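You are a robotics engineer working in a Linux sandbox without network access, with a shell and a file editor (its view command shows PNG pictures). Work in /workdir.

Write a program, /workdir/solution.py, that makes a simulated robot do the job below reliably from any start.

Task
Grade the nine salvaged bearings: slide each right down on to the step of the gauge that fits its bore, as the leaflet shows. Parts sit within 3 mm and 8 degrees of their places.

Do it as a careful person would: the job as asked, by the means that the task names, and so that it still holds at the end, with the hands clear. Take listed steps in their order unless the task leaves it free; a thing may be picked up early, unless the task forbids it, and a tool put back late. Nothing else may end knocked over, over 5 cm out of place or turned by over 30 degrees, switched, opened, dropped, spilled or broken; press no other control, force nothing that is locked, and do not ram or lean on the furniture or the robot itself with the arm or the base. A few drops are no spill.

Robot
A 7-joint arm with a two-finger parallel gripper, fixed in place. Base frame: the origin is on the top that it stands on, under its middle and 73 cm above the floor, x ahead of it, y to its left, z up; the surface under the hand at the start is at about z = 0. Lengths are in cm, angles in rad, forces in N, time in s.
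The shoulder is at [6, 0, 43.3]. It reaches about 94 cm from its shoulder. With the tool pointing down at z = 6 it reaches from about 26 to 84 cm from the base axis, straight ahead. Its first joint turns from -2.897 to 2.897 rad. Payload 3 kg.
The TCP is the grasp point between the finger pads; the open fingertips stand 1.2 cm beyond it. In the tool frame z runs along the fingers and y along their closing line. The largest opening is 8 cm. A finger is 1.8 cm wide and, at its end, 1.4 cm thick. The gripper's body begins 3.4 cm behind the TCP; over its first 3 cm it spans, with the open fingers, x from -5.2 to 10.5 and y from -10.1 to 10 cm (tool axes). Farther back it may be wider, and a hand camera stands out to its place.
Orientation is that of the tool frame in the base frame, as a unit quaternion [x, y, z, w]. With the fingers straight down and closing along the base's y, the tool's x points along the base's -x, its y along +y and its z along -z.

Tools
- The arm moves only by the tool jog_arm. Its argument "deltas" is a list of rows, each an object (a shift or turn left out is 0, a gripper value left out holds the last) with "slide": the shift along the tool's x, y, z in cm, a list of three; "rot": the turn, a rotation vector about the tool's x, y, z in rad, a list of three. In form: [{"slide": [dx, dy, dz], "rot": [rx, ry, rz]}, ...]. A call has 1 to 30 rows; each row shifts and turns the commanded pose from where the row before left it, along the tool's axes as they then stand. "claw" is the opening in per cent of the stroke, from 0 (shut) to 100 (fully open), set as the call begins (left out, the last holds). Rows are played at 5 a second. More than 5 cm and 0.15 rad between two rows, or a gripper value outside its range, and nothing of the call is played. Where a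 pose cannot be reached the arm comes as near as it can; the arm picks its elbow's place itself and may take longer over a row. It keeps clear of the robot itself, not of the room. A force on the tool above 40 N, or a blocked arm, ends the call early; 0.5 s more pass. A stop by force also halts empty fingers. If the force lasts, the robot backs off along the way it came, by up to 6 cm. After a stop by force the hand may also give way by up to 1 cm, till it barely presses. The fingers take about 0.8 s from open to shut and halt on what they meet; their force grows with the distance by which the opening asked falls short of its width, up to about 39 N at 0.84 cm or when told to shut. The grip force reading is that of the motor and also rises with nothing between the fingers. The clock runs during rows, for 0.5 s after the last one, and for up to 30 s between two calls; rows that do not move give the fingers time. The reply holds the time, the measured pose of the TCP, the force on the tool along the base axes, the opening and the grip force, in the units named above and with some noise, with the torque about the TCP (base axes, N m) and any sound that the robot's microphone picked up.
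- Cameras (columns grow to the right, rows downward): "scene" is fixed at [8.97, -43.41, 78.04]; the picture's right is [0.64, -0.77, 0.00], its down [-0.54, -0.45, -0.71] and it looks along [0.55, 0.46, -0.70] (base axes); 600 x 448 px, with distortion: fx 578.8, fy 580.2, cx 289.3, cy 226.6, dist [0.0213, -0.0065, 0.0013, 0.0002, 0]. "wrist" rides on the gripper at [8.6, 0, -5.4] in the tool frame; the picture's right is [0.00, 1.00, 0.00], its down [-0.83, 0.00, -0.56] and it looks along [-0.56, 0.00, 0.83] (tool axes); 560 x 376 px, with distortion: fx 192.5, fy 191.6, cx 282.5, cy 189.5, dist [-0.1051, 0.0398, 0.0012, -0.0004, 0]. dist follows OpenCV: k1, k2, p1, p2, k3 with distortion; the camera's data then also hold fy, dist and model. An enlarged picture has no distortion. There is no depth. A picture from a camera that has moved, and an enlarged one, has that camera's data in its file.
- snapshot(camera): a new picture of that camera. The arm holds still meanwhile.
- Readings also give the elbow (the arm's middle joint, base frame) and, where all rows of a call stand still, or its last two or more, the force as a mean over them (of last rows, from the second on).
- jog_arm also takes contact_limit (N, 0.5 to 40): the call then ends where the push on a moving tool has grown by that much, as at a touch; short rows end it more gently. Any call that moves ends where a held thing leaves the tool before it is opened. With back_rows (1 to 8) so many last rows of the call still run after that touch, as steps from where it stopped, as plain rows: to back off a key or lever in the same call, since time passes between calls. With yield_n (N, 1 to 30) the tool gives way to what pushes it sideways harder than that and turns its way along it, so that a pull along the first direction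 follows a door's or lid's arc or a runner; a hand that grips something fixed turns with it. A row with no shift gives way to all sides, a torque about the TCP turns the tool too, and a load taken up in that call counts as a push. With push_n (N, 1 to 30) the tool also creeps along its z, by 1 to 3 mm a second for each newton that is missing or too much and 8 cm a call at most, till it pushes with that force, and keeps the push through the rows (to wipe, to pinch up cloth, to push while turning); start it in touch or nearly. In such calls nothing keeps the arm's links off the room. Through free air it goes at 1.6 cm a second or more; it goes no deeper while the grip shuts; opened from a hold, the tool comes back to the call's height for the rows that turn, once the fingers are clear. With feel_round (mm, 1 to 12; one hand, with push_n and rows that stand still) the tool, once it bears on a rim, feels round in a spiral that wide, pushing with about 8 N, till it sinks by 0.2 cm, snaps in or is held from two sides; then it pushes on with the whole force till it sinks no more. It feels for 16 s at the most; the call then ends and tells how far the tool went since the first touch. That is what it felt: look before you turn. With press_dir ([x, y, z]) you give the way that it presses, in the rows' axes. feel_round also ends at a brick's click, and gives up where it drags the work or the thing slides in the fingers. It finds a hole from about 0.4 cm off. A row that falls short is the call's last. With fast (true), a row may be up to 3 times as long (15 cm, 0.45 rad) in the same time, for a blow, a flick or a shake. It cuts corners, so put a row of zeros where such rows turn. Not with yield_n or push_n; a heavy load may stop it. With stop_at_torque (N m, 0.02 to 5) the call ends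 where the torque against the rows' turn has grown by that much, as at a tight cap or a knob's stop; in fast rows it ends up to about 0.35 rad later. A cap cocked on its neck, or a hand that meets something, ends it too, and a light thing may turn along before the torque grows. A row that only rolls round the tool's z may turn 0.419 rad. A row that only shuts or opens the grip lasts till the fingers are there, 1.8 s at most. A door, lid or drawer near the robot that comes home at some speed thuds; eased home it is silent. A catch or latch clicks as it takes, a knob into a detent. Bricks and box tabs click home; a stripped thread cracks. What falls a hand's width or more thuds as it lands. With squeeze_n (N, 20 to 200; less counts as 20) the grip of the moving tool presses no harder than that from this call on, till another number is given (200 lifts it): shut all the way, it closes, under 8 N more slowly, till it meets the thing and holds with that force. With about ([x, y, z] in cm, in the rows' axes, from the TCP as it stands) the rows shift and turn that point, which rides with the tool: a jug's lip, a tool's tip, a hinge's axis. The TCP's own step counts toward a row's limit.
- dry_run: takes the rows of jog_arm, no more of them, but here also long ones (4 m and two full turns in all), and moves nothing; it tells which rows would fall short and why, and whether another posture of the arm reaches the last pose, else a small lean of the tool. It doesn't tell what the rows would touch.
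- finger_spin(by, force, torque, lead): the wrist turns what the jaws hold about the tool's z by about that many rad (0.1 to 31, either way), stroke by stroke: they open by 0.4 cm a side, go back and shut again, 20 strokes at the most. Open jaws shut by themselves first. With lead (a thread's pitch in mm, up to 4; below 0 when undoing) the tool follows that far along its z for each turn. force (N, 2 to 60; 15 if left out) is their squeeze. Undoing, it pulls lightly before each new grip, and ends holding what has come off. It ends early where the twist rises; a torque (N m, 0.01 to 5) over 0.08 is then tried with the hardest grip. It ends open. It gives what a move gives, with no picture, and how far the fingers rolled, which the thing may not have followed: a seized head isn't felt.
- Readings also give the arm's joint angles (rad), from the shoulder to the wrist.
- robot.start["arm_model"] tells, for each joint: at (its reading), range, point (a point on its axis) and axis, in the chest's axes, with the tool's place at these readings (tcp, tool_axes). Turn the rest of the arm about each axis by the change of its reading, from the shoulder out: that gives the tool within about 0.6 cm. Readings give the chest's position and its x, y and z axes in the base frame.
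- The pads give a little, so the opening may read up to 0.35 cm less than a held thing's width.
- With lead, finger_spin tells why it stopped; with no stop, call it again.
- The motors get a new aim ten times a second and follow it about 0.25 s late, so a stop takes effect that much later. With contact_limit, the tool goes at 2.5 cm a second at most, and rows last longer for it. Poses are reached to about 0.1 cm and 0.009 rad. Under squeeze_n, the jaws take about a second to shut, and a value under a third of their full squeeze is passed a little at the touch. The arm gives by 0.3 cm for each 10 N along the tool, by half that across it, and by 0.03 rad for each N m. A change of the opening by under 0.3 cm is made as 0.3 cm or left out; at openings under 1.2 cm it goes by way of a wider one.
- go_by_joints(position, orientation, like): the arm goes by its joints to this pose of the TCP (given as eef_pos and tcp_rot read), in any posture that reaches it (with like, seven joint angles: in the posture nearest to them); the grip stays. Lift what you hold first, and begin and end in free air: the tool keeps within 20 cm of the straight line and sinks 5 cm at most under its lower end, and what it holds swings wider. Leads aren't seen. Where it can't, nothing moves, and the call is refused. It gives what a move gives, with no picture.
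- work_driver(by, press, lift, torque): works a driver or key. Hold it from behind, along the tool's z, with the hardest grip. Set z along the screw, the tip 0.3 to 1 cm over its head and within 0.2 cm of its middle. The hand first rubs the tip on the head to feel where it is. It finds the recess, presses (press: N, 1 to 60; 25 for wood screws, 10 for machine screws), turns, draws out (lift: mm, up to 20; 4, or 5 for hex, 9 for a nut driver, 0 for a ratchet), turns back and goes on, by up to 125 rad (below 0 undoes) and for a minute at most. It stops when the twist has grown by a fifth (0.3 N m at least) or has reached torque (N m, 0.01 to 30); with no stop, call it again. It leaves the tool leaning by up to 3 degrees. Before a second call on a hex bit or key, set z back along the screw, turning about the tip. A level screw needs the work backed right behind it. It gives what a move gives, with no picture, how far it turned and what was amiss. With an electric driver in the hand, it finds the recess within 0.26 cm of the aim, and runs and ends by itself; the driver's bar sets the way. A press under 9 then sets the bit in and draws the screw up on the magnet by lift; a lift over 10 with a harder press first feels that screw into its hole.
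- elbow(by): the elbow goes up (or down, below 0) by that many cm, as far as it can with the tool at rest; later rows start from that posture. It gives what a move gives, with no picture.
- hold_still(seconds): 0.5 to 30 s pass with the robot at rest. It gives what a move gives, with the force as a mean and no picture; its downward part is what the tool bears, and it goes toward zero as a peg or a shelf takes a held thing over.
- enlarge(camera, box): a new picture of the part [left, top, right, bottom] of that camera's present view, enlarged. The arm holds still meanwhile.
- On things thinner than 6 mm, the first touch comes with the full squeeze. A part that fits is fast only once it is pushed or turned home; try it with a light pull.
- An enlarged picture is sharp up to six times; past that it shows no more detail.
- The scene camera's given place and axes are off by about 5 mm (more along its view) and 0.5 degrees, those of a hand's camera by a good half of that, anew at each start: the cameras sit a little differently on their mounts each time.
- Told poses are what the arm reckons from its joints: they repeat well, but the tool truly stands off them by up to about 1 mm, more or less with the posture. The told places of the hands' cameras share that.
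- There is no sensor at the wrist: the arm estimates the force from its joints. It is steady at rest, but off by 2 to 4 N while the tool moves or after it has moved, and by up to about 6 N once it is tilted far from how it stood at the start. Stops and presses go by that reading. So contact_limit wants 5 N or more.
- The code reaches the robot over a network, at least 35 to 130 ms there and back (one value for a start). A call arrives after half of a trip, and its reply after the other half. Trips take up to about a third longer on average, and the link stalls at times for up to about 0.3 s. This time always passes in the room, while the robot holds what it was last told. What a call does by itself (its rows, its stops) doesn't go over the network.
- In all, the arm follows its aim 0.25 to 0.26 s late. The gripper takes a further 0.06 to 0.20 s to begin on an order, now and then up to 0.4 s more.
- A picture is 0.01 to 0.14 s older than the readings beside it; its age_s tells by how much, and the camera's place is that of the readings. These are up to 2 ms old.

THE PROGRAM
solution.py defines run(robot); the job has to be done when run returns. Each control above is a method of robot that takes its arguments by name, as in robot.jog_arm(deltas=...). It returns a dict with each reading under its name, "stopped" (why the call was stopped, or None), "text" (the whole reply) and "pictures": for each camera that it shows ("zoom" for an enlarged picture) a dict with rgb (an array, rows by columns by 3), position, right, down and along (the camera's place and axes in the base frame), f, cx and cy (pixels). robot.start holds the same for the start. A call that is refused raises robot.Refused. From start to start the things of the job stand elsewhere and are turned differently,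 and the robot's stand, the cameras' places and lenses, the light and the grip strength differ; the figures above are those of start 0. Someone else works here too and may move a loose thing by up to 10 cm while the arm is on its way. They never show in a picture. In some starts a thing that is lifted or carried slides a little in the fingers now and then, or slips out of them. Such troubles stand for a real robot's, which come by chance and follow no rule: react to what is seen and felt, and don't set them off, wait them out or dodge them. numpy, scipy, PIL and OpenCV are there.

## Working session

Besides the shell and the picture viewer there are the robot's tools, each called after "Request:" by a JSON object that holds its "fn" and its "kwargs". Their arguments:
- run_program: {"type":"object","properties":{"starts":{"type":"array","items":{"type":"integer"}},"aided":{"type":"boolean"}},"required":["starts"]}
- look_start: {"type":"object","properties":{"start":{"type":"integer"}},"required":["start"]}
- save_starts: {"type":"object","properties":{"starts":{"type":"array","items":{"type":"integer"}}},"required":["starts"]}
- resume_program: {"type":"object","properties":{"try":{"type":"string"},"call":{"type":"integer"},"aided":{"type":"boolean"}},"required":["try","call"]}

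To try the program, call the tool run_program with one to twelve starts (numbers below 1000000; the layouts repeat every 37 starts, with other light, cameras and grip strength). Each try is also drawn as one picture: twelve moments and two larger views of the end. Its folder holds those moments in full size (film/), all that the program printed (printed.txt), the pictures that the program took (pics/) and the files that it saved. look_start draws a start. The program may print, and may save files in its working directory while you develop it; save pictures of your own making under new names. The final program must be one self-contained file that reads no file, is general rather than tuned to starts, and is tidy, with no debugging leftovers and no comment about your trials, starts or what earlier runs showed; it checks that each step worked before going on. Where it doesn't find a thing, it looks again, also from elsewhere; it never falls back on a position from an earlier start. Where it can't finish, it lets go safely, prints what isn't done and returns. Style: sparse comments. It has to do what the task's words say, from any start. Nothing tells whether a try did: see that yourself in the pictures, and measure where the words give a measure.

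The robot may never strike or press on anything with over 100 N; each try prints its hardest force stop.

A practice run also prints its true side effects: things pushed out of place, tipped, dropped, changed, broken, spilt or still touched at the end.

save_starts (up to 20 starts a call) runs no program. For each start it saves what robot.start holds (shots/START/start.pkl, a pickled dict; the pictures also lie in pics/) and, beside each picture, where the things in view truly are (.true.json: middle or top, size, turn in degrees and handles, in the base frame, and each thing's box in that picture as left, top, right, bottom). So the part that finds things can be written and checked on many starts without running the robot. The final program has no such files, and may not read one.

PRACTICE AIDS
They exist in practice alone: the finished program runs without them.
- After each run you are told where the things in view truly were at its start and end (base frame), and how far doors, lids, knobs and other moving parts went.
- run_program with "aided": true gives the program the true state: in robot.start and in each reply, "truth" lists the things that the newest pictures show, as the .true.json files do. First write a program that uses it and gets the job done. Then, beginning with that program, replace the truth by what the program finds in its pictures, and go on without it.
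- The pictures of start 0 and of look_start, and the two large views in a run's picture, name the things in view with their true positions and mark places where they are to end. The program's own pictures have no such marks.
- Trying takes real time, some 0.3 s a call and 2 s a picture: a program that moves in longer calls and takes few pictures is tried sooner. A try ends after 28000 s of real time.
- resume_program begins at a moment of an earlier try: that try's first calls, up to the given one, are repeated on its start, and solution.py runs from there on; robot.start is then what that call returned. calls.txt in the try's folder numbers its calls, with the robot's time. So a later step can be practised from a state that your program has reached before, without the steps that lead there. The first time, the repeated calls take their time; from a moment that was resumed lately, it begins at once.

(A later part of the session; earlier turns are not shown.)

Request:
{"fn": "run_program", "kwargs": {"starts": [148,149,150,151,152,153,154,155,156,157,158,159], "aided": false}}

```text
start 148: the program ran to its end; ended at 448 s after 210 calls; force stops 0; side effects: none; picture: runs/053_start148/film.png
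truly, at the start (base frame, cm): large black bearing middle [79.2, 17.6, 1.9], turned 162.0 degrees; medium red bearing middle [84.5, 4.5, 1.8], turned 0.0 degrees; small blue bearing middle [41.2, -0.8, 1.7], turned 36.0 degrees; large red bearing middle [31.4, 1.4, 2.0], turned -26.0 degrees; medium blue bearing middle [40.3, 11.1, 1.8], turned 165.0 degrees; small black bearing middle [74.2, 2.1, 1.7], turned 151.0 degrees; large blue bearing middle [72.4, -8.2, 1.9], turned 20.0 degrees; medium black bearing middle [27.7, 12.0, 1.8], turned 75.0 degrees; small red bearing middle [40.5, 4.5, 1.6], turned 0.0 degrees; bearing gauge middle [58.0, 6.5, 5.3], turned 0.0 degrees; leaflet middle [53.0, 34.2, 13.3], turned -6.0 degrees; bearing board middle [58.0, 5.0, 0.6], turned 0.0 degrees
truly, at the end (base frame, cm): large black bearing middle [49.5, 7.0, 4.3], turned 166.0 degrees; medium red bearing middle [49.5, 7.0, 6.2], turned -166.0 degrees; small blue bearing middle [49.5, 7.0, 8.0], turned 112.0 degrees; large red bearing middle [58.0, 7.0, 4.4], turned 64.0 degrees; medium blue bearing middle [58.0, 7.0, 6.4], turned 165.0 degrees; small black bearing middle [58.0, 7.0, 8.2], turned 165.0 degrees; large blue bearing middle [66.5, 7.0, 4.3], turned 5.0 degrees; medium black bearing middle [66.5, 7.0, 6.3], turned 60.0 degrees; small red bearing middle [66.5, 7.0, 7.9], turned 105.0 degrees; bearing gauge middle [58.0, 6.5, 5.3], turned 0.0 degrees; bearing board middle [58.0, 5.0, 0.6], turned 0.0 degrees; leaflet middle [53.0, 34.2, 13.3], turned -6.0 degrees
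All nine bearings are seated.

start 149: the program ran to its end; ended at 582 s after 261 calls; force stops 0; side effects: none; picture: runs/053_start149/film.png
truly, at the start (base frame, cm): large black bearing middle [78.9, 17.3, 1.9], turned -77.0 degrees; medium red bearing middle [84.4, -2.8, 1.8], turned 21.0 degrees; small blue bearing middle [36.1, -10.3, 1.3], turned -169.0 degrees; large red bearing middle [28.3, -1.3, 2.0], turned -158.0 degrees; medium blue bearing middle [39.6, 10.1, 1.8], turned -23.0 degrees; small black bearing middle [76.7, 6.3, 1.7], turned 149.0 degrees; large blue bearing middle [75.3, -5.1, 1.9], turned 36.0 degrees; medium black bearing middle [29.6, 19.9, 1.6], turned -169.0 degrees; small red bearing middle [38.8, 1.3, 1.6], turned -155.0 degrees
truly, at the end (base frame, cm): large black bearing middle [49.5, 7.0, 4.3], turned -149.0 degrees; medium red bearing middle [49.5, 7.0, 6.2], turned -147.0 degrees; small blue bearing middle [49.5, 7.0, 8.0], turned -77.0 degrees; large red bearing middle [58.0, 7.0, 4.4], turned -129.0 degrees; medium blue bearing middle [58.0, 7.0, 6.4], turned -22.0 degrees; small black bearing middle [58.0, 7.0, 8.2], turned -135.0 degrees; large blue bearing middle [66.5, 7.0, 4.3], turned 6.0 degrees; medium black bearing middle [66.5, 7.0, 6.3], turned -46.0 degrees; small red bearing middle [66.5, 7.0, 7.9], turned -155.0 degrees; bearing gauge middle [58.0, 6.5, 5.3], turned 0.0 degrees; bearing board middle [58.0, 5.0, 0.6], turned 0.0 degrees; leaflet middle [57.8, 34.7, 13.3], turned 2.0 degrees
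large black bearing: the fingers touched something
large red bearing: it slipped out of the fingers
large red bearing: it slipped out of the fingers
All nine bearings are seated.

start 150: the program ran to its end; ended at 464 s after 211 calls; force stops 0; side effects: none; picture: runs/053_start150/film.png
truly, at the start (base frame, cm): large black bearing middle [82.0, 18.0, 1.9], turned 0.0 degrees; medium red bearing middle [86.7, 7.3, 1.8], turned -108.0 degrees; small blue bearing middle [41.6, -2.8, 1.7], turned -88.0 degrees; large red bearing middle [30.0, 16.1, 1.4], turned 76.0 degrees; medium blue bearing middle [41.5, 19.9, 1.8], turned 17.0 degrees; small black bearing middle [81.0, 9.0, 1.7], turned 0.0 degrees; large blue bearing middle [78.3, -5.2, 1.7], turned -138.0 degrees; medium black bearing middle [30.7, 24.0, 0.6], turned -143.0 degrees; small red bearing middle [38.1, 5.2, 1.6], turned 36.0 degrees; bearing gauge middle [63.0, 11.5, 5.3], turned 0.0 degrees; bearing board middle [63.0, 10.0, 0.6], turned 0.0 degrees; leaflet middle [69.7, 38.2, 13.3], turned -5.0 degrees
truly, at the end (base frame, cm): large black bearing middle [54.5, 12.0, 4.3], turned 151.0 degrees; medium red bearing middle [54.5, 12.0, 6.2], turned 87.0 degrees; small blue bearing middle [54.5, 12.0, 8.0], turned -73.0 degrees; large red bearing middle [63.0, 12.0, 4.4], turned 150.0 degrees; medium blue bearing middle [63.0, 12.0, 6.4], turned 17.0 degrees; small black bearing middle [63.0, 12.0, 8.2], turned -165.0 degrees; large blue bearing middle [71.5, 12.0, 4.3], turned -150.0 degrees; medium black bearing middle [71.5, 12.0, 6.3], turned 157.0 degrees; small red bearing middle [71.5, 12.0, 7.9], turned 96.0 degrees; bearing gauge middle [63.0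, 11.5, 5.3], turned 0.0 degrees; bearing board middle [63.0, 10.0, 0.6], turned 0.0 degrees; leaflet middle [69.7, 38.2, 13.3], turned -5.0 degrees
All nine bearings are seated.

start 151: the program ran to its end; ended at 560 s after 248 calls; force stops 0; side effects: none; picture: runs/053_start151/film.png
truly, at the start (base frame, cm): large black bearing middle [43.3, 63.0, 1.9], turned -87.0 degrees; medium red bearing middle [54.4, 61.4, 1.8], turned 174.0 degrees; small blue bearing middle [22.5, 20.8, 1.7], turned -98.0 degrees; large red bearing middle [15.6, 22.6, 2.0], turned 45.0 degrees; medium blue bearing middle [18.0, 33.9, 1.8], turned 54.0 degrees; small black bearing middle [47.7, 50.2, 1.7], turned 137.0 degrees; large blue bearing middle [57.1, 44.9, 1.9], turned 112.0 degrees; medium black bearing middle [6.8, 24.4, 1.5], turned -19.0 degrees; small red bearing middle [21.9, 28.3, 1.6], turned 45.0 degrees; leaflet middle [12.6, 62.5, 13.3], turned 55.0 degrees; bearing gauge middle [32.9, 42.1, 5.3], turned 45.0 degrees; bearing board middle [33.9, 41.0, 0.6], turned 45.0 degrees
truly, at the end (base frame, cm): large black bearing middle [26.5, 36.4, 4.3], turned -120.0 degrees; medium red bearing middle [26.5, 36.4, 6.2], turned -51.0 degrees; small blue bearing middle [26.5, 36.4, 8.0], turned -84.0 degrees; large red bearing middle [32.5, 42.4, 4.4], turned 30.0 degrees; medium blue bearing middle [32.5, 42.4, 6.4], turned 54.0 degrees; small black bearing middle [32.5, 42.4, 8.2], turned 137.0 degrees; large blue bearing middle [38.5, 48.4, 4.3], turned 170.0 degrees; medium black bearing middle [38.5, 48.4, 6.3], turned -20.0 degrees; small red bearing middle [38.5, 48.4, 7.9], turned 0.0 degrees; bearing gauge middle [32.9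, 42.1, 5.3], turned 45.0 degrees; bearing board middle [33.9, 41.0, 0.6], turned 45.0 degrees; leaflet middle [12.6, 62.5, 13.3], turned 55.0 degrees
large blue bearing: the fingers did not close on it
medium black bearing: it has to be laid flat first
medium black bearing: it slipped out of the fingers
All nine bearings are seated.

start 152: the program ran to its end; ended at 476 s after 225 calls; force stops 0; side effects: none; picture: runs/053_start152/film.png
truly, at the start (base frame, cm): large black bearing middle [72.7, 10.8, 1.9], turned -121.0 degrees; medium red bearing middle [77.8, 1.0, 1.8], turned -9.0 degrees; small blue bearing middle [36.4, -5.3, 1.7], turned 21.0 degrees; large red bearing middle [25.8, -0.5, 2.0], turned -10.0 degrees; medium blue bearing middle [37.2, 12.6, 1.8], turned -55.0 degrees; small black bearing middle [70.3, 0.2, 1.7], turned 27.0 degrees; large blue bearing middle [67.8, -15.0, 1.8], turned -29.0 degrees; medium black bearing middle [21.1, 8.9, 1.2], turned -90.0 degrees; small red bearing middle [35.7, 2.5, 1.6], turned -124.0 degrees
truly, at the end (base frame, cm): large black bearing middle [44.5, 2.0, 4.3], turned -130.0 degrees; medium red bearing middle [44.5, 2.0, 6.2], turned 61.0 degrees; small blue bearing middle [44.5, 2.0, 8.0], turned 21.0 degrees; large red bearing middle [53.0, 2.0, 4.4], turned 19.0 degrees; medium blue bearing middle [53.0, 2.0, 6.4], turned -101.0 degrees; small black bearing middle [53.0, 2.0, 8.2], turned 27.0 degrees; large blue bearing middle [61.5, 2.0, 4.3], turned -124.0 degrees; medium black bearing middle [61.5, 2.0, 6.3], turned -162.0 degrees; small red bearing middle [61.5, 2.0, 7.9], turned 139.0 degrees; bearing gauge middle [53.0, 1.5, 5.3], turned 0.0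 degrees; bearing board middle [53.0, 0.0, 0.6], turned 0.0 degrees; leaflet middle [62.3, 30.3, 13.3], turned 1.0 degrees
large black bearing: the fingers did not close on it
All nine bearings are seated.

start 153: the program ran to its end; ended at 431 s after 212 calls; force stops 0; side effects: none; picture: runs/053_start153/film.png
truly, at the start (base frame, cm): large black bearing middle [77.0, 15.4, 1.9], turned -4.0 degrees; medium red bearing middle [85.6, 2.1, 1.8], turned -56.0 degrees; small blue bearing middle [43.1, -8.5, 1.7], turned 26.0 degrees; large red bearing middle [36.1, -1.7, 2.0], turned -166.0 degrees; medium blue bearing middle [38.7, 17.9, 1.8], turned 80.0 degrees; small black bearing middle [79.4, 6.4, 1.7], turned 175.0 degrees; large blue bearing middle [74.0, -8.7, 1.9], turned 96.0 degrees; medium black bearing middle [31.1, 17.5, 1.8], turned -86.0 degrees; small red bearing middle [41.7, 8.0, 1.6], turned 2.0 degrees; leaflet middle [65.5, 35.2, 13.3], turned 7.0 degrees; bearing gauge middle [58.0, 6.5, 5.3], turned 0.0 degrees; bearing board middle [58.0, 5.0, 0.6], turned 0.0 degrees
truly, at the end (base frame, cm): large black bearing middle [49.5, 7.0, 4.3], turned -79.0 degrees; medium red bearing middle [49.5, 6.9, 6.2], turned 139.0 degrees; small blue bearing middle [49.5, 7.0, 8.0], turned 56.0 degrees; large red bearing middle [58.0, 6.9, 4.4], turned -136.0 degrees; medium blue bearing middle [58.0, 6.9, 6.4], turned 65.0 degrees; small black bearing middle [58.0, 7.0, 8.2], turned -95.0 degrees; large blue bearing middle [66.5, 7.0, 4.3], turned 81.0 degrees; medium black bearing middle [66.5, 7.0, 6.3], turned -101.0 degrees; small red bearing middle [66.5, 7.0, 7.9], turned -132.0 degrees; bearing gauge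 middle [58.0, 6.5, 5.3], turned 0.0 degrees; bearing board middle [58.0, 5.0, 0.6], turned 0.0 degrees; leaflet middle [65.5, 35.2, 13.3], turned 7.0 degrees
All nine bearings are seated.

start 154: the program ran to its end; ended at 446 s after 209 calls; force stops 0; side effects: none; picture: runs/053_start154/film.png
truly, at the start (base frame, cm): large black bearing middle [67.2, -41.7, 1.9], turned -45.0 degrees; medium red bearing middle [71.9, -49.7, 1.8], turned 92.0 degrees; small blue bearing middle [25.7, -21.9, 1.7], turned -109.0 degrees; large red bearing middle [29.7, -15.6, 2.0], turned -45.0 degrees; medium blue bearing middle [41.0, -11.9, 1.8], turned -134.0 degrees; small black bearing middle [60.9, -48.3, 1.7], turned -66.0 degrees; large blue bearing middle [55.9, -58.5, 1.9], turned -166.0 degrees; medium black bearing middle [33.7, -6.9, 1.8], turned -145.0 degrees; small red bearing middle [36.6, -23.3, 1.6], turned -94.0 degrees; bearing gauge middle [49.1, -32.9, 5.3], turned -45.0 degrees; bearing board middle [48.1, -33.9, 0.6], turned -45.0 degrees; leaflet middle [73.5, -18.9, 13.3], turned -42.0 degrees
truly, at the end (base frame, cm): large black bearing middle [43.5, -26.5, 4.3], turned -119.0 degrees; medium red bearing middle [43.5, -26.5, 6.2], turned -77.0 degrees; small blue bearing middle [43.5, -26.5, 8.0], turned -93.0 degrees; large red bearing middle [49.5, -32.5, 4.4], turned -30.0 degrees; medium blue bearing middle [49.5, -32.6, 6.4], turned -134.0 degrees; small black bearing middle [49.5, -32.6, 8.2], turned 22.0 degrees; large blue bearing middle [55.5, -38.6, 4.3], turned 135.0 degrees; medium black bearing middle [55.5, -38.6, 6.3], turned -130.0 degrees; small red bearing middle [55.5, -38.5, 7.9],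 turned -79.0 degrees; bearing gauge middle [49.1, -32.9, 5.3], turned -45.0 degrees; bearing board middle [48.1, -33.9, 0.6], turned -45.0 degrees; leaflet middle [73.5, -18.9, 13.3], turned -42.0 degrees
All nine bearings are seated.

start 155: the program ran to its end; ended at 456 s after 208 calls; force stops 0; side effects: none; picture: runs/053_start155/film.png
truly, at the start (base frame, cm): large black bearing middle [43.6, 67.0, 1.9], turned 90.0 degrees; medium red bearing middle [56.6, 62.9, 1.8], turned 45.0 degrees; small blue bearing middle [31.1, 25.5, 1.7], turned 45.0 degrees; large red bearing middle [22.8, 26.2, 2.0], turned 131.0 degrees; medium blue bearing middle [21.8, 36.3, 1.8], turned 96.0 degrees; small black bearing middle [53.7, 57.1, 1.7], turned -7.0 degrees; large blue bearing middle [54.9, 48.0, 1.9], turned 66.0 degrees; medium black bearing middle [2.7, 31.3, 0.6], turned -138.0 degrees; small red bearing middle [25.4, 31.8, 1.6], turned 45.0 degrees
truly, at the end (base frame, cm): large black bearing middle [30.0, 39.9, 4.3], turned -76.0 degrees; medium red bearing middle [30.0, 39.9, 6.2], turned -115.0 degrees; small blue bearing middle [30.0, 39.9, 8.0], turned 60.0 degrees; large red bearing middle [36.0, 45.9, 4.4], turned -124.0 degrees; medium blue bearing middle [36.0, 46.0, 6.4], turned 81.0 degrees; small black bearing middle [36.0, 46.0, 8.2], turned 98.0 degrees; large blue bearing middle [42.1, 52.0, 4.3], turned 104.0 degrees; medium black bearing middle [42.0, 52.0, 6.3], turned -168.0 degrees; small red bearing middle [42.1, 52.0, 7.9], turned 45.0 degrees; bearing gauge middle [36.4, 45.6, 5.3], turned 45.0 degrees; bearing board middle [37.5, 44.5, 0.6], turned 45.0 degrees; leaflet middle [15.9, 65.7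, 13.3], turned 49.0 degrees
All nine bearings are seated.

start 156: the program ran to its end; ended at 427 s after 206 calls; force stops 0; side effects: none; picture: runs/053_start156/film.png
truly, at the start (base frame, cm): large black bearing middle [76.9, 12.6, 1.9], turned -108.0 degrees; medium red bearing middle [79.5, -6.5, 1.8], turned -136.0 degrees; small blue bearing middle [31.1, -13.1, 1.7], turned 177.0 degrees; large red bearing middle [24.2, -5.5, 2.0], turned 36.0 degrees; medium blue bearing middle [32.8, 13.1, 1.8], turned 111.0 degrees; small black bearing middle [73.2, 1.2, 1.7], turned -73.0 degrees; large blue bearing middle [68.4, -15.2, 1.7], turned 134.0 degrees; medium black bearing middle [21.8, 8.4, 1.4], turned -123.0 degrees; small red bearing middle [32.9, 1.0, 1.6], turned 40.0 degrees
truly, at the end (base frame, cm): large black bearing middle [44.5, 2.0, 4.3], turned -110.0 degrees; medium red bearing middle [44.5, 2.0, 6.2], turned 135.0 degrees; small blue bearing middle [44.5, 2.0, 8.0], turned -152.0 degrees; large red bearing middle [53.0, 2.0, 4.4], turned 21.0 degrees; medium blue bearing middle [53.0, 2.0, 6.4], turned 51.0 degrees; small black bearing middle [53.0, 2.0, 8.2], turned -13.0 degrees; large blue bearing middle [61.5, 2.0, 4.3], turned 41.0 degrees; medium black bearing middle [61.5, 2.0, 6.3], turned 174.0 degrees; small red bearing middle [61.5, 2.0, 7.9], turned 11.0 degrees; bearing gauge middle [53.0, 1.5, 5.3], turned 0.0 degrees; bearing board middle [53.0, 0.0, 0.6], turned 0.0 degrees; leaflet middle [53.6, 30.6, 13.3], turned 2.0 degrees
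All nine bearings are seated.

start 157: the program ran to its end; ended at 432 s after 209 calls; force stops 0; side effects: none; picture: runs/053_start157/film.png
truly, at the start (base frame, cm): large black bearing middle [53.3, -46.1, 1.9], turned 70.0 degrees; medium red bearing middle [49.1, -55.1, 1.8], turned 160.0 degrees; small blue bearing middle [13.4, -29.8, 1.7], turned -146.0 degrees; large red bearing middle [9.6, -21.4, 2.0], turned -176.0 degrees; medium blue bearing middle [24.5, -19.4, 1.8], turned -98.0 degrees; small black bearing middle [40.4, -51.8, 1.7], turned 95.0 degrees; large blue bearing middle [38.0, -63.8, 1.9], turned 116.0 degrees; medium black bearing middle [16.5, -11.6, 1.8], turned -9.0 degrees; small red bearing middle [19.0, -23.5, 1.6], turned -79.0 degrees; bearing gauge middle [31.5, -36.4, 5.3], turned -45.0 degrees; bearing board middle [30.4, -37.5, 0.6], turned -45.0 degrees
truly, at the end (base frame, cm): large black bearing middle [25.8, -30.0, 4.3], turned -95.0 degrees; medium red bearing middle [25.8, -30.1, 6.2], turned 100.0 degrees; small blue bearing middle [25.8, -30.1, 8.0], turned -102.0 degrees; large red bearing middle [31.8, -36.1, 4.4], turned -86.0 degrees; medium blue bearing middle [31.8, -36.1, 6.4], turned -113.0 degrees; small black bearing middle [31.8, -36.1, 8.2], turned 95.0 degrees; large blue bearing middle [37.8, -42.1, 4.3], turned 41.0 degrees; medium black bearing middle [37.8, -42.1, 6.3], turned -39.0 degrees; small red bearing middle [37.8, -42.1, 7.9], turned 11.0 degrees; bearing gauge middle [31.5, -36.4, 5.3], turned -45.0 degrees; bearing board middle [30.4, -37.5, 0.6], turned -45.0 degrees; leaflet middle [52.3, -15.6, 13.3], turned -39.0 degrees
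All nine bearings are seated.

start 158: the program ran to its end; ended at 475 s after 220 calls; force stops 0; side effects: none; picture: runs/053_start158/film.png
truly, at the start (base frame, cm): large black bearing middle [81.4, 13.8, 1.9], turned 89.0 degrees; medium red bearing middle [85.5, 1.7, 1.8], turned -116.0 degrees; small blue bearing middle [38.2, -5.5, 1.7], turned -123.0 degrees; large red bearing middle [24.5, 11.2, 0.8], turned 174.0 degrees; medium blue bearing middle [39.5, 13.5, 1.8], turned 0.0 degrees; small black bearing middle [75.4, -0.7, 1.7], turned -147.0 degrees; large blue bearing middle [79.7, -8.4, 1.9], turned 107.0 degrees; medium black bearing middle [32.3, 15.9, 1.8], turned 118.0 degrees; small red bearing middle [33.8, 2.1, 1.6], turned -56.0 degrees; leaflet middle [60.5, 36.8, 13.3], turned 14.0 degrees; bearing gauge middle [58.0, 6.5, 5.3], turned 0.0 degrees; bearing board middle [58.0, 5.0, 0.6], turned 0.0 degrees
truly, at the end (base frame, cm): large black bearing middle [49.5, 7.0, 4.3], turned 57.0 degrees; medium red bearing middle [49.5, 7.0, 6.2], turned 79.0 degrees; small blue bearing middle [49.5, 7.0, 8.0], turned -93.0 degrees; large red bearing middle [58.0, 7.0, 4.4], turned -139.0 degrees; medium blue bearing middle [58.0, 7.0, 6.4], turned 15.0 degrees; small black bearing middle [58.0, 7.0, 8.2], turned -72.0 degrees; large blue bearing middle [66.5, 7.0, 4.3], turned 168.0 degrees; medium black bearing middle [66.5, 7.0, 6.3], turned 88.0 degrees; small red bearing middle [66.5, 7.0, 7.9], turned -41.0 degrees; bearing gauge middle [58.0, 6.5, 5.3], turned 0.0 degrees; bearing board middle [58.0, 5.0, 0.6], turned 0.0 degrees; leaflet middle [60.5, 36.8, 13.3], turned 14.0 degrees
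large black bearing: it slipped out of the fingers
All nine bearings are seated.

start 159: the program ran to its end; ended at 448 s after 221 calls; force stops 0; side effects: none; picture: runs/053_start159/film.png
truly, at the start (base frame, cm): large black bearing middle [63.4, -37.1, 1.9], turned -94.0 degrees; medium red bearing middle [67.7, -46.4, 1.8], turned -86.0 degrees; small blue bearing middle [18.1, -22.9, 1.7], turned -146.0 degrees; large red bearing middle [28.7, -6.9, 2.0], turned 99.0 degrees; medium blue bearing middle [37.5, -11.3, 1.8], turned -45.0 degrees; small black bearing middle [56.6, -43.8, 1.7], turned -45.0 degrees; large blue bearing middle [55.6, -52.6, 1.9], turned 12.0 degrees; medium black bearing middle [29.7, 2.3, 0.6], turned -53.0 degrees; small red bearing middle [31.7, -14.1, 1.6], turned -134.0 degrees; leaflet middle [66.8, -9.0, 13.3], turned -57.0 degrees; bearing gauge middle [45.6, -29.3, 5.3], turned -45.0 degrees
truly, at the end (base frame, cm): large black bearing middle [40.0, -23.0, 4.3], turned -139.0 degrees; medium red bearing middle [39.9, -23.0, 6.2], turned 154.0 degrees; small blue bearing middle [39.9, -23.0, 8.0], turned -116.0 degrees; large red bearing middle [45.9, -29.0, 4.4], turned 129.0 degrees; medium blue bearing middle [46.0, -29.0, 6.4], turned -40.0 degrees; small black bearing middle [45.9, -29.0, 8.2], turned -31.0 degrees; large blue bearing middle [52.0, -35.0, 4.3], turned -49.0 degrees; medium black bearing middle [52.0, -35.0, 6.3], turned -84.0 degrees; small red bearing middle [51.9, -35.0, 7.9], turned -133.0 degrees; bearing gauge middle [45.6, -29.4, 5.3], turned -45.0 degrees; bearing board middle [44.5, -30.4, 0.6], turned -45.0 degrees; leaflet middle [66.8, -9.0,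 13.3], turned -57.0 degrees
small red bearing: it slipped out of the fingers
All nine bearings are seated.
```

Request:
{"fn": "run_program", "kwargs": {"starts": [160,161,162,163,164,165,166,167,168,169,170,171], "aided": false}}

```text
start 160: the program ran to its end; ended at 508 s after 247 calls; force stops 0; side effects: none; picture: runs/054_start160/film.png
truly, at the start (base frame, cm): large black bearing middle [70.6, 11.1, 1.9], turned -155.0 degrees; medium red bearing middle [79.1, 1.9, 1.8], turned -119.0 degrees; small blue bearing middle [33.3, -12.7, 1.7], turned 101.0 degrees; large red bearing middle [25.1, -7.1, 2.0], turned 58.0 degrees; medium blue bearing middle [34.5, 8.5, 1.8], turned 0.0 degrees; small black bearing middle [69.8, -1.0, 1.7], turned -165.0 degrees; large blue bearing middle [72.9, -14.2, 1.9], turned 165.0 degrees; medium black bearing middle [23.3, 9.6, 1.8], turned -132.0 degrees; small red bearing middle [37.6, 2.9, 1.6], turned 98.0 degrees; bearing gauge middle [53.0, 1.5, 5.3], turned 0.0 degrees; bearing board middle [53.0, 0.0, 0.6], turned 0.0 degrees
truly, at the end (base frame, cm): large black bearing middle [44.5, 2.0, 4.3], turned -140.0 degrees; medium red bearing middle [44.5, 2.0, 6.2], turned -32.0 degrees; small blue bearing middle [44.5, 2.0, 8.0], turned 131.0 degrees; large red bearing middle [53.0, 2.0, 4.4], turned 148.0 degrees; medium blue bearing middle [53.0, 2.0, 6.4], turned 0.0 degrees; small black bearing middle [53.0, 2.0, 8.2], turned -165.0 degrees; large blue bearing middle [61.5, 1.9, 4.3], turned 90.0 degrees; medium black bearing middle [61.5, 2.0, 6.3], turned -167.0 degrees; small red bearing middle [61.5, 2.0, 7.9], turned -52.0 degrees; bearing gauge middle [53.0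, 1.5, 5.3], turned 0.0 degrees; bearing board middle [53.0, 0.0, 0.6], turned 0.0 degrees; leaflet middle [55.1, 29.0, 13.3], turned 3.0 degrees
large red bearing: it slipped out of the fingers
large red bearing: it slipped out of the fingers
medium black bearing: it slipped out of the fingers
All nine bearings are seated.

start 161: the program ran to its end; ended at 453 s after 210 calls; force stops 0; side effects: none; picture: runs/054_start161/film.png
truly, at the start (base frame, cm): large black bearing middle [75.6, 21.2, 1.9], turned 138.0 degrees; medium red bearing middle [81.7, 7.1, 1.8], turned -66.0 degrees; small blue bearing middle [34.4, -5.7, 1.2], turned 40.0 degrees; large red bearing middle [32.8, 13.4, 2.0], turned 118.0 degrees; medium blue bearing middle [41.8, 21.3, 1.8], turned -155.0 degrees; small black bearing middle [79.3, 13.3, 1.7], turned -71.0 degrees; large blue bearing middle [75.9, -5.2, 1.7], turned -93.0 degrees; medium black bearing middle [24.7, 16.6, 0.6], turned 74.0 degrees; small red bearing middle [37.5, 3.4, 1.6], turned 86.0 degrees; bearing gauge middle [58.0, 11.5, 5.3], turned 0.0 degrees; bearing board middle [58.0, 10.0, 0.6], turned 0.0 degrees; leaflet middle [58.3, 39.7, 13.3], turned -9.0 degrees
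truly, at the end (base frame, cm): large black bearing middle [49.5, 12.0, 4.3], turned -91.0 degrees; medium red bearing middle [49.5, 12.0, 6.2], turned -157.0 degrees; small blue bearing middle [49.5, 12.0, 8.0], turned 148.0 degrees; large red bearing middle [58.0, 12.0, 4.4], turned 118.0 degrees; medium blue bearing middle [58.0, 12.0, 6.4], turned 175.0 degrees; small black bearing middle [58.0, 12.0, 8.2], turned -116.0 degrees; large blue bearing middle [66.5, 11.9, 4.3], turned -138.0 degrees; medium black bearing middle [66.5, 12.0, 6.3], turned 74.0 degrees; small red bearing middle [66.5, 12.0, 7.9], turned 84.0 degrees; bearing gauge middle [58.0, 11.5, 5.3], turned 0.0 degrees; bearing board middle [58.0, 10.0, 0.6], turned 0.0 degrees; leaflet middle [58.3, 39.7, 13.3], turned -9.0 degrees
All nine bearings are seated.

start 162: the program ran to its end; ended at 440 s after 210 calls; force stops 0; side effects: none; picture: runs/054_start162/film.png
truly, at the start (base frame, cm): large black bearing middle [59.4, 35.4, 1.9], turned 45.0 degrees; medium red bearing middle [70.7, 34.6, 1.8], turned 45.0 degrees; small blue bearing middle [39.7, -5.9, 1.7], turned -172.0 degrees; large red bearing middle [32.0, -3.2, 2.0], turned 5.0 degrees; medium blue bearing middle [32.5, 9.2, 1.8], turned 45.0 degrees; small black bearing middle [65.1, 28.3, 1.7], turned 45.0 degrees; large blue bearing middle [74.0, 28.5, 1.9], turned 153.0 degrees; medium black bearing middle [20.5, 0.2, 0.6], turned 29.0 degrees; small red bearing middle [36.1, 2.7, 1.6], turned -125.0 degrees; leaflet middle [31.2, 38.6, 13.3], turned 53.0 degrees
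truly, at the end (base frame, cm): large black bearing middle [44.1, 11.7, 4.3], turned -89.0 degrees; medium red bearing middle [44.2, 11.7, 6.2], turned -60.0 degrees; small blue bearing middle [44.2, 11.7, 8.0], turned -142.0 degrees; large red bearing middle [50.2, 17.7, 4.4], turned 5.0 degrees; medium blue bearing middle [50.2, 17.7, 6.4], turned 60.0 degrees; small black bearing middle [50.2, 17.7, 8.2], turned 30.0 degrees; large blue bearing middle [56.2, 23.7, 4.3], turned -113.0 degrees; medium black bearing middle [56.2, 23.7, 6.3], turned 27.0 degrees; small red bearing middle [56.2, 23.7, 7.9], turned -110.0 degrees; bearing gauge middle [50.5, 17.3, 5.3], turned 45.0 degrees; bearing board middle [51.6, 16.3, 0.6], turned 45.0 degrees; leaflet middle [31.2, 38.6, 13.3], turned 53.0 degrees
All nine bearings are seated.

start 163: the program ran to its end; ended at 440 s after 211 calls; force stops 0; side effects: none; picture: runs/054_start163/film.png
truly, at the start (base frame, cm): large black bearing middle [79.0, 13.3, 1.9], turned 146.0 degrees; medium red bearing middle [89.4, 4.9, 1.4], turned 33.0 degrees; small blue bearing middle [39.2, -6.5, 1.7], turned 60.0 degrees; large red bearing middle [25.4, -1.8, 1.4], turned -176.0 degrees; medium blue bearing middle [39.1, 16.5, 1.8], turned 21.0 degrees; small black bearing middle [76.0, 4.0, 1.7], turned 0.0 degrees; large blue bearing middle [73.2, -4.2, 1.9], turned -146.0 degrees; medium black bearing middle [32.7, 17.6, 1.8], turned -92.0 degrees; small red bearing middle [34.5, 9.3, 1.6], turned -30.0 degrees; leaflet middle [63.3, 34.3, 13.3], turned 7.0 degrees; bearing gauge middle [58.0, 6.5, 5.3], turned 0.0 degrees; bearing board middle [58.0, 5.0, 0.6], turned 0.0 degrees
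truly, at the end (base frame, cm): large black bearing middle [49.5, 7.0, 4.3], turned 116.0 degrees; medium red bearing middle [49.5, 7.0, 6.2], turned 122.0 degrees; small blue bearing middle [49.5, 7.0, 8.0], turned 90.0 degrees; large red bearing middle [58.0, 7.0, 4.4], turned -86.0 degrees; medium blue bearing middle [58.0, 7.0, 6.4], turned -9.0 degrees; small black bearing middle [58.0, 7.0, 8.2], turned 75.0 degrees; large blue bearing middle [66.5, 7.0, 4.3], turned -116.0 degrees; medium black bearing middle [66.5, 7.0, 6.3], turned -122.0 degrees; small red bearing middle [66.5, 7.0, 7.9], turned -30.0 degrees; bearing gauge middle [58.0, 6.5, 5.3], turned 0.0 degrees; bearing board middle [58.0, 5.0, 0.6], turned 0.0 degrees; leaflet middle [63.3, 34.3, 13.3], turned 7.0 degrees
All nine bearings are seated.

start 164: the program ran to its end; ended at 402 s after 207 calls; force stops 0; side effects: none; picture: runs/054_start164/film.png
truly, at the start (base frame, cm): large black bearing middle [61.8, -40.7, 1.9], turned 55.0 degrees; medium red bearing middle [62.9, -49.5, 1.8], turned -45.0 degrees; small blue bearing middle [26.9, -23.1, 1.7], turned -65.0 degrees; large red bearing middle [28.8, -12.9, 2.0], turned -46.0 degrees; medium blue bearing middle [37.8, -6.6, 1.8], turned 33.0 degrees; small black bearing middle [52.5, -44.6, 1.7], turned 136.0 degrees; large blue bearing middle [50.6, -54.1, 1.9], turned 109.0 degrees; medium black bearing middle [26.1, -1.0, 0.6], turned 121.0 degrees; small red bearing middle [31.3, -20.6, 1.6], turned 66.0 degrees; leaflet middle [62.7, -4.9, 13.3], turned -52.0 degrees; bearing gauge middle [45.6, -29.3, 5.3], turned -45.0 degrees; bearing board middle [44.5, -30.4, 0.6], turned -45.0 degrees
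truly, at the end (base frame, cm): large black bearing middle [40.0, -23.0, 4.3], turned 55.0 degrees; medium red bearing middle [39.9, -23.0, 6.2], turned -120.0 degrees; small blue bearing middle [40.0, -23.0, 8.0], turned -65.0 degrees; large red bearing middle [45.9, -29.0, 4.4], turned 29.0 degrees; medium blue bearing middle [46.0, -29.0, 6.4], turned 33.0 degrees; small black bearing middle [46.0, -29.0, 8.2], turned 151.0 degrees; large blue bearing middle [51.9, -35.0, 4.3], turned 48.0 degrees; medium black bearing middle [52.0, -35.0, 6.3], turned 91.0 degrees; small red bearing middle [52.0, -35.0, 7.9], turned 96.0 degrees; bearing gauge middle [45.6, -29.3, 5.3], turned -45.0 degrees; bearing board middle [44.5, -30.4, 0.6], turned -45.0 degrees; leaflet middle [62.7, -4.9, 13.3], turned -52.0 degrees
All nine bearings are seated.

start 165: the program ran to its end; ended at 612 s after 285 calls; force stops 0; side effects: none; picture: runs/054_start165/film.png
truly, at the start (base frame, cm): large black bearing middle [14.5, 65.9, 1.9], turned 23.0 degrees; medium red bearing middle [30.1, 74.6, 1.8], turned 177.0 degrees; small blue bearing middle [40.1, 32.5, 1.4], turned 164.0 degrees; large red bearing middle [29.8, 20.9, 2.0], turned -115.0 degrees; medium blue bearing middle [13.9, 30.3, 1.8], turned -94.0 degrees; small black bearing middle [30.1, 66.0, 1.7], turned -69.0 degrees; large blue bearing middle [38.0, 71.5, 1.9], turned -13.0 degrees; medium black bearing middle [21.9, 26.3, 1.8], turned -24.0 degrees; small red bearing middle [33.8, 29.6, 1.6], turned 21.0 degrees
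truly, at the end (base frame, cm): large black bearing middle [23.0, 39.5, 4.3], turned 53.0 degrees; medium red bearing middle [23.0, 39.5, 6.2], turned -63.0 degrees; small blue bearing middle [23.0, 39.5, 8.0], turned 79.0 degrees; large red bearing middle [23.0, 48.0, 4.4], turned -159.0 degrees; medium blue bearing middle [23.0, 48.0, 6.4], turned -79.0 degrees; small black bearing middle [23.0, 48.0, 8.2], turned -69.0 degrees; large blue bearing middle [23.0, 56.5, 4.3], turned 78.0 degrees; medium black bearing middle [23.0, 56.5, 6.3], turned -8.0 degrees; small red bearing middle [23.0, 56.5, 7.9], turned 51.0 degrees; bearing gauge middle [23.5, 48.0, 5.3], turned 90.0 degrees; bearing board middle [25.0, 48.0, 0.6], turned 90.0 degrees; leaflet middle [-3.0, 43.7, 13.3], turned 96.0 degrees
All nine bearings are seated.

start 166: the program ran to its end; ended at 433 s after 207 calls; force stops 0; side effects: none; picture: runs/054_start166/film.png
truly, at the start (base frame, cm): large black bearing middle [60.1, -41.7, 1.9], turned -45.0 degrees; medium red bearing middle [65.2, -49.2, 1.8], turned 4.0 degrees; small blue bearing middle [25.5, -28.4, 1.7], turned 82.0 degrees; large red bearing middle [21.8, -13.7, 2.0], turned 50.0 degrees; medium blue bearing middle [34.6, -13.4, 1.8], turned -53.0 degrees; small black bearing middle [53.3, -48.8, 1.7], turned 9.0 degrees; large blue bearing middle [46.5, -51.6, 1.9], turned -109.0 degrees; medium black bearing middle [28.7, -2.0, 1.4], turned -150.0 degrees; small red bearing middle [28.1, -18.0, 1.6], turned 179.0 degrees; bearing gauge middle [42.1, -32.9, 5.3], turned -45.0 degrees; bearing board middle [41.0, -33.9, 0.6], turned -45.0 degrees; leaflet middle [61.4, -14.0, 13.3], turned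 -49.0 degrees
truly, at the end (base frame, cm): large black bearing middle [36.4, -26.5, 4.3], turned -15.0 degrees; medium red bearing middle [36.4, -26.5, 6.2], turned 101.0 degrees; small blue bearing middle [36.4, -26.5, 8.0], turned 75.0 degrees; large red bearing middle [42.4, -32.5, 4.4], turned 169.0 degrees; medium blue bearing middle [42.4, -32.5, 6.4], turned -23.0 degrees; small black bearing middle [42.4, -32.5, 8.2], turned -50.0 degrees; large blue bearing middle [48.4, -38.5, 4.3], turned -49.0 degrees; medium black bearing middle [48.4, -38.5, 6.3], turned 132.0 degrees; small red bearing middle [48.4, -38.5, 7.9], turned 179.0 degrees; bearing gauge middle [42.1, -32.9, 5.3], turned -45.0 degrees; bearing board middle [41.0, -33.9, 0.6], turned -45.0 degrees; leaflet middle [61.4, -14.0, 13.3], turned -49.0 degrees
All nine bearings are seated.

start 167: the program ran to its end; ended at 405 s after 206 calls; force stops 0; side effects: none; picture: runs/054_start167/film.png
truly, at the start (base frame, cm): large black bearing middle [72.5, 15.9, 1.9], turned 38.0 degrees; medium red bearing middle [78.6, 0.3, 1.8], turned 67.0 degrees; small blue bearing middle [31.5, -5.2, 1.7], turned 107.0 degrees; large red bearing middle [26.2, 7.6, 2.0], turned -70.0 degrees; medium blue bearing middle [38.0, 16.8, 1.8], turned -70.0 degrees; small black bearing middle [71.4, 6.4, 1.7], turned -45.0 degrees; large blue bearing middle [69.1, -9.3, 1.9], turned 168.0 degrees; medium black bearing middle [28.0, 15.6, 1.8], turned 18.0 degrees; small red bearing middle [36.6, 7.0, 1.6], turned -73.0 degrees
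truly, at the end (base frame, cm): large black bearing middle [44.5, 7.0, 4.3], turned -172.0 degrees; medium red bearing middle [44.5, 7.0, 6.2], turned 7.0 degrees; small blue bearing middle [44.5, 7.0, 8.0], turned 137.0 degrees; large red bearing middle [53.0, 7.0, 4.4], turned -69.0 degrees; medium blue bearing middle [53.0, 7.0, 6.4], turned -40.0 degrees; small black bearing middle [53.0, 7.0, 8.2], turned -31.0 degrees; large blue bearing middle [61.5, 7.0, 4.3], turned 139.0 degrees; medium black bearing middle [61.5, 7.0, 6.3], turned 47.0 degrees; small red bearing middle [61.5, 7.0, 7.9], turned 173.0 degrees; bearing gauge middle [53.0, 6.5, 5.3], turned 0.0 degrees; bearing board middle [53.0, 5.0, 0.6], turned 0.0 degrees; leaflet middle [49.3, 34.6, 13.3], turned 9.0 degrees
All nine bearings are seated.

start 168: the program ran to its end; ended at 641 s after 295 calls; force stops 0; side effects: none; picture: runs/054_start168/film.png
truly, at the start (base frame, cm): large black bearing middle [80.7, 15.0, 1.9], turned -176.0 degrees; medium red bearing middle [87.0, 7.4, 1.8], turned -27.0 degrees; small blue bearing middle [38.9, -5.1, 1.4], turned 1.0 degrees; large red bearing middle [35.3, 6.0, 2.0], turned 74.0 degrees; medium blue bearing middle [45.6, 23.6, 1.8], turned 18.0 degrees; small black bearing middle [79.3, 9.1, 1.7], turned 90.0 degrees; large blue bearing middle [79.7, -4.0, 1.9], turned 13.0 degrees; medium black bearing middle [29.5, 24.5, 0.6], turned -19.0 degrees; small red bearing middle [43.2, 5.9, 1.6], turned 107.0 degrees
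truly, at the end (base frame, cm): large black bearing middle [54.5, 12.0, 4.3], turned 4.0 degrees; medium red bearing middle [54.5, 12.0, 6.2], turned 167.0 degrees; small blue bearing middle [54.5, 12.0, 8.0], turned 105.0 degrees; large red bearing middle [63.0, 12.0, 4.4], turned 149.0 degrees; medium blue bearing middle [63.0, 12.0, 6.4], turned 92.0 degrees; small black bearing middle [63.0, 12.0, 8.2], turned 89.0 degrees; large blue bearing middle [71.5, 12.0, 4.3], turned -17.0 degrees; medium black bearing middle [71.5, 12.0, 6.3], turned 7.0 degrees; small red bearing middle [71.5, 12.0, 7.9], turned 152.0 degrees; bearing gauge middle [63.0, 11.5, 5.3], turned 0.0 degrees; bearing board middle [63.0, 10.0, 0.6], turned 0.0 degrees; leaflet middle [59.5, 40.5, 13.3], turned 6.0 degrees
medium red bearing: the fingers did not close on it
All nine bearings are seated.

start 169: the program ran to its end; ended at 433 s after 210 calls; force stops 0; side effects: none; picture: runs/054_start169/film.png
truly, at the start (base frame, cm): large black bearing middle [80.6, 19.2, 1.9], turned 35.0 degrees; medium red bearing middle [84.5, 9.5, 1.8], turned 0.0 degrees; small blue bearing middle [36.0, 0.4, 1.7], turned 142.0 degrees; large red bearing middle [30.8, 8.9, 2.0], turned -22.0 degrees; medium blue bearing middle [37.5, 22.5, 1.8], turned -7.0 degrees; small black bearing middle [76.0, 9.0, 1.7], turned 0.0 degrees; large blue bearing middle [74.8, 0.5, 1.9], turned -28.0 degrees; medium black bearing middle [29.8, 16.4, 1.8], turned 138.0 degrees; small red bearing middle [39.0, 5.4, 1.6], turned -176.0 degrees; leaflet middle [44.9, 37.0, 13.3], turned -2.0 degrees
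truly, at the end (base frame, cm): large black bearing middle [49.4, 12.0, 4.3], turned -70.0 degrees; medium red bearing middle [49.5, 12.0, 6.2], turned -165.0 degrees; small blue bearing middle [49.4, 12.0, 8.0], turned 158.0 degrees; large red bearing middle [58.0, 12.0, 4.4], turned -38.0 degrees; medium blue bearing middle [58.0, 12.0, 6.4], turned 68.0 degrees; small black bearing middle [58.0, 12.0, 8.2], turned 90.0 degrees; large blue bearing middle [66.5, 12.0, 4.3], turned 2.0 degrees; medium black bearing middle [66.5, 12.0, 6.3], turned 123.0 degrees; small red bearing middle [66.4, 12.0, 7.9], turned -176.0 degrees; bearing gauge middle [58.0, 11.5, 5.3], turned 0.0 degrees; bearing board middle [58.0, 10.0, 0.6], turned 0.0 degrees; leaflet middle [44.9, 37.0, 13.3], turned -2.0 degrees
All nine bearings are seated.

start 170: the program ran to its end; ended at 463 s after 231 calls; force stops 0; side effects: none; picture: runs/054_start170/film.png
truly, at the start (base frame, cm): large black bearing middle [80.1, 18.6, 1.9], turned -104.0 degrees; medium red bearing middle [88.4, 9.4, 1.8], turned -150.0 degrees; small blue bearing middle [42.1, -5.6, 1.2], turned -72.0 degrees; large red bearing middle [33.6, 4.3, 2.0], turned 120.0 degrees; medium blue bearing middle [39.5, 18.5, 1.8], turned 0.0 degrees; small black bearing middle [74.4, 8.2, 1.7], turned -67.0 degrees; large blue bearing middle [78.3, -1.7, 1.9], turned -9.0 degrees; medium black bearing middle [29.0, 18.7, 1.8], turned -30.0 degrees; small red bearing middle [40.5, 9.5, 1.6], turned 0.0 degrees; bearing gauge middle [58.0, 11.5, 5.3], turned 0.0 degrees; bearing board middle [58.0, 10.0, 0.6], turned 0.0 degrees; leaflet middle [52.0, 40.1, 13.3], turned 9.0 degrees
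truly, at the end (base frame, cm): large black bearing middle [49.5, 12.0, 4.3], turned -149.0 degrees; medium red bearing middle [49.5, 12.0, 6.2], turned 63.0 degrees; small blue bearing middle [49.5, 12.0, 8.0], turned -120.0 degrees; large red bearing middle [58.0, 12.0, 4.4], turned -150.0 degrees; medium blue bearing middle [58.0, 12.0, 6.4], turned 15.0 degrees; small black bearing middle [58.0, 12.0, 8.2], turned -67.0 degrees; large blue bearing middle [66.5, 12.0, 4.3], turned -40.0 degrees; medium black bearing middle [66.5, 12.0, 6.3], turned -60.0 degrees; small red bearing middle [66.5, 11.9, 7.9], turned -101.0 degrees; bearing gauge middle [58.0, 11.5, 5.3], turned 0.0 degrees; bearing board middle [58.0, 10.0, 0.6], turned 0.0 degrees; leaflet middle [52.0, 40.1, 13.3], turned 9.0 degrees
small red bearing: it slipped out of the fingers
All nine bearings are seated.

start 171: the program ran to its end; ended at 510 s after 233 calls; force stops 0; side effects: none; picture: runs/054_start171/film.png
truly, at the start (base frame, cm): large black bearing middle [45.2, 63.6, 1.9], turned 45.0 degrees; medium red bearing middle [53.1, 66.8, 1.8], turned 88.0 degrees; small blue bearing middle [28.2, 24.4, 1.7], turned 121.0 degrees; large red bearing middle [18.9, 24.0, 2.0], turned -80.0 degrees; medium blue bearing middle [13.4, 38.8, 1.8], turned -159.0 degrees; small black bearing middle [58.4, 58.0, 1.7], turned -74.0 degrees; large blue bearing middle [64.2, 51.8, 1.9], turned -21.0 degrees; medium black bearing middle [10.5, 29.4, 1.8], turned 142.0 degrees; small red bearing middle [22.3, 32.2, 1.6], turned 131.0 degrees; leaflet middle [21.5, 70.0, 13.3], turned 45.0 degrees
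truly, at the end (base frame, cm): large black bearing middle [30.0, 40.0, 4.3], turned 29.0 degrees; medium red bearing middle [30.0, 39.9, 6.2], turned -77.0 degrees; small blue bearing middle [30.0, 39.9, 8.0], turned 136.0 degrees; large red bearing middle [36.1, 45.9, 4.4], turned -68.0 degrees; medium blue bearing middle [36.0, 46.0, 6.4], turned -173.0 degrees; small black bearing middle [36.0, 46.0, 8.2], turned 121.0 degrees; large blue bearing middle [42.1, 52.0, 4.3], turned -82.0 degrees; medium black bearing middle [42.0, 52.0, 6.3], turned 156.0 degrees; small red bearing middle [42.1, 52.0, 7.9], turned 131.0 degrees; bearing gauge middle [36.4, 45.6, 5.3], turned 45.0 degrees; bearing board middle [37.5, 44.6, 0.6], turned 45.0 degrees; leaflet middle [21.5, 70.0, 13.3], turned 45.0 degrees
large black bearing: the fingers did not close on it
medium blue bearing: it slipped out of the fingers
All nine bearings are seated.
```

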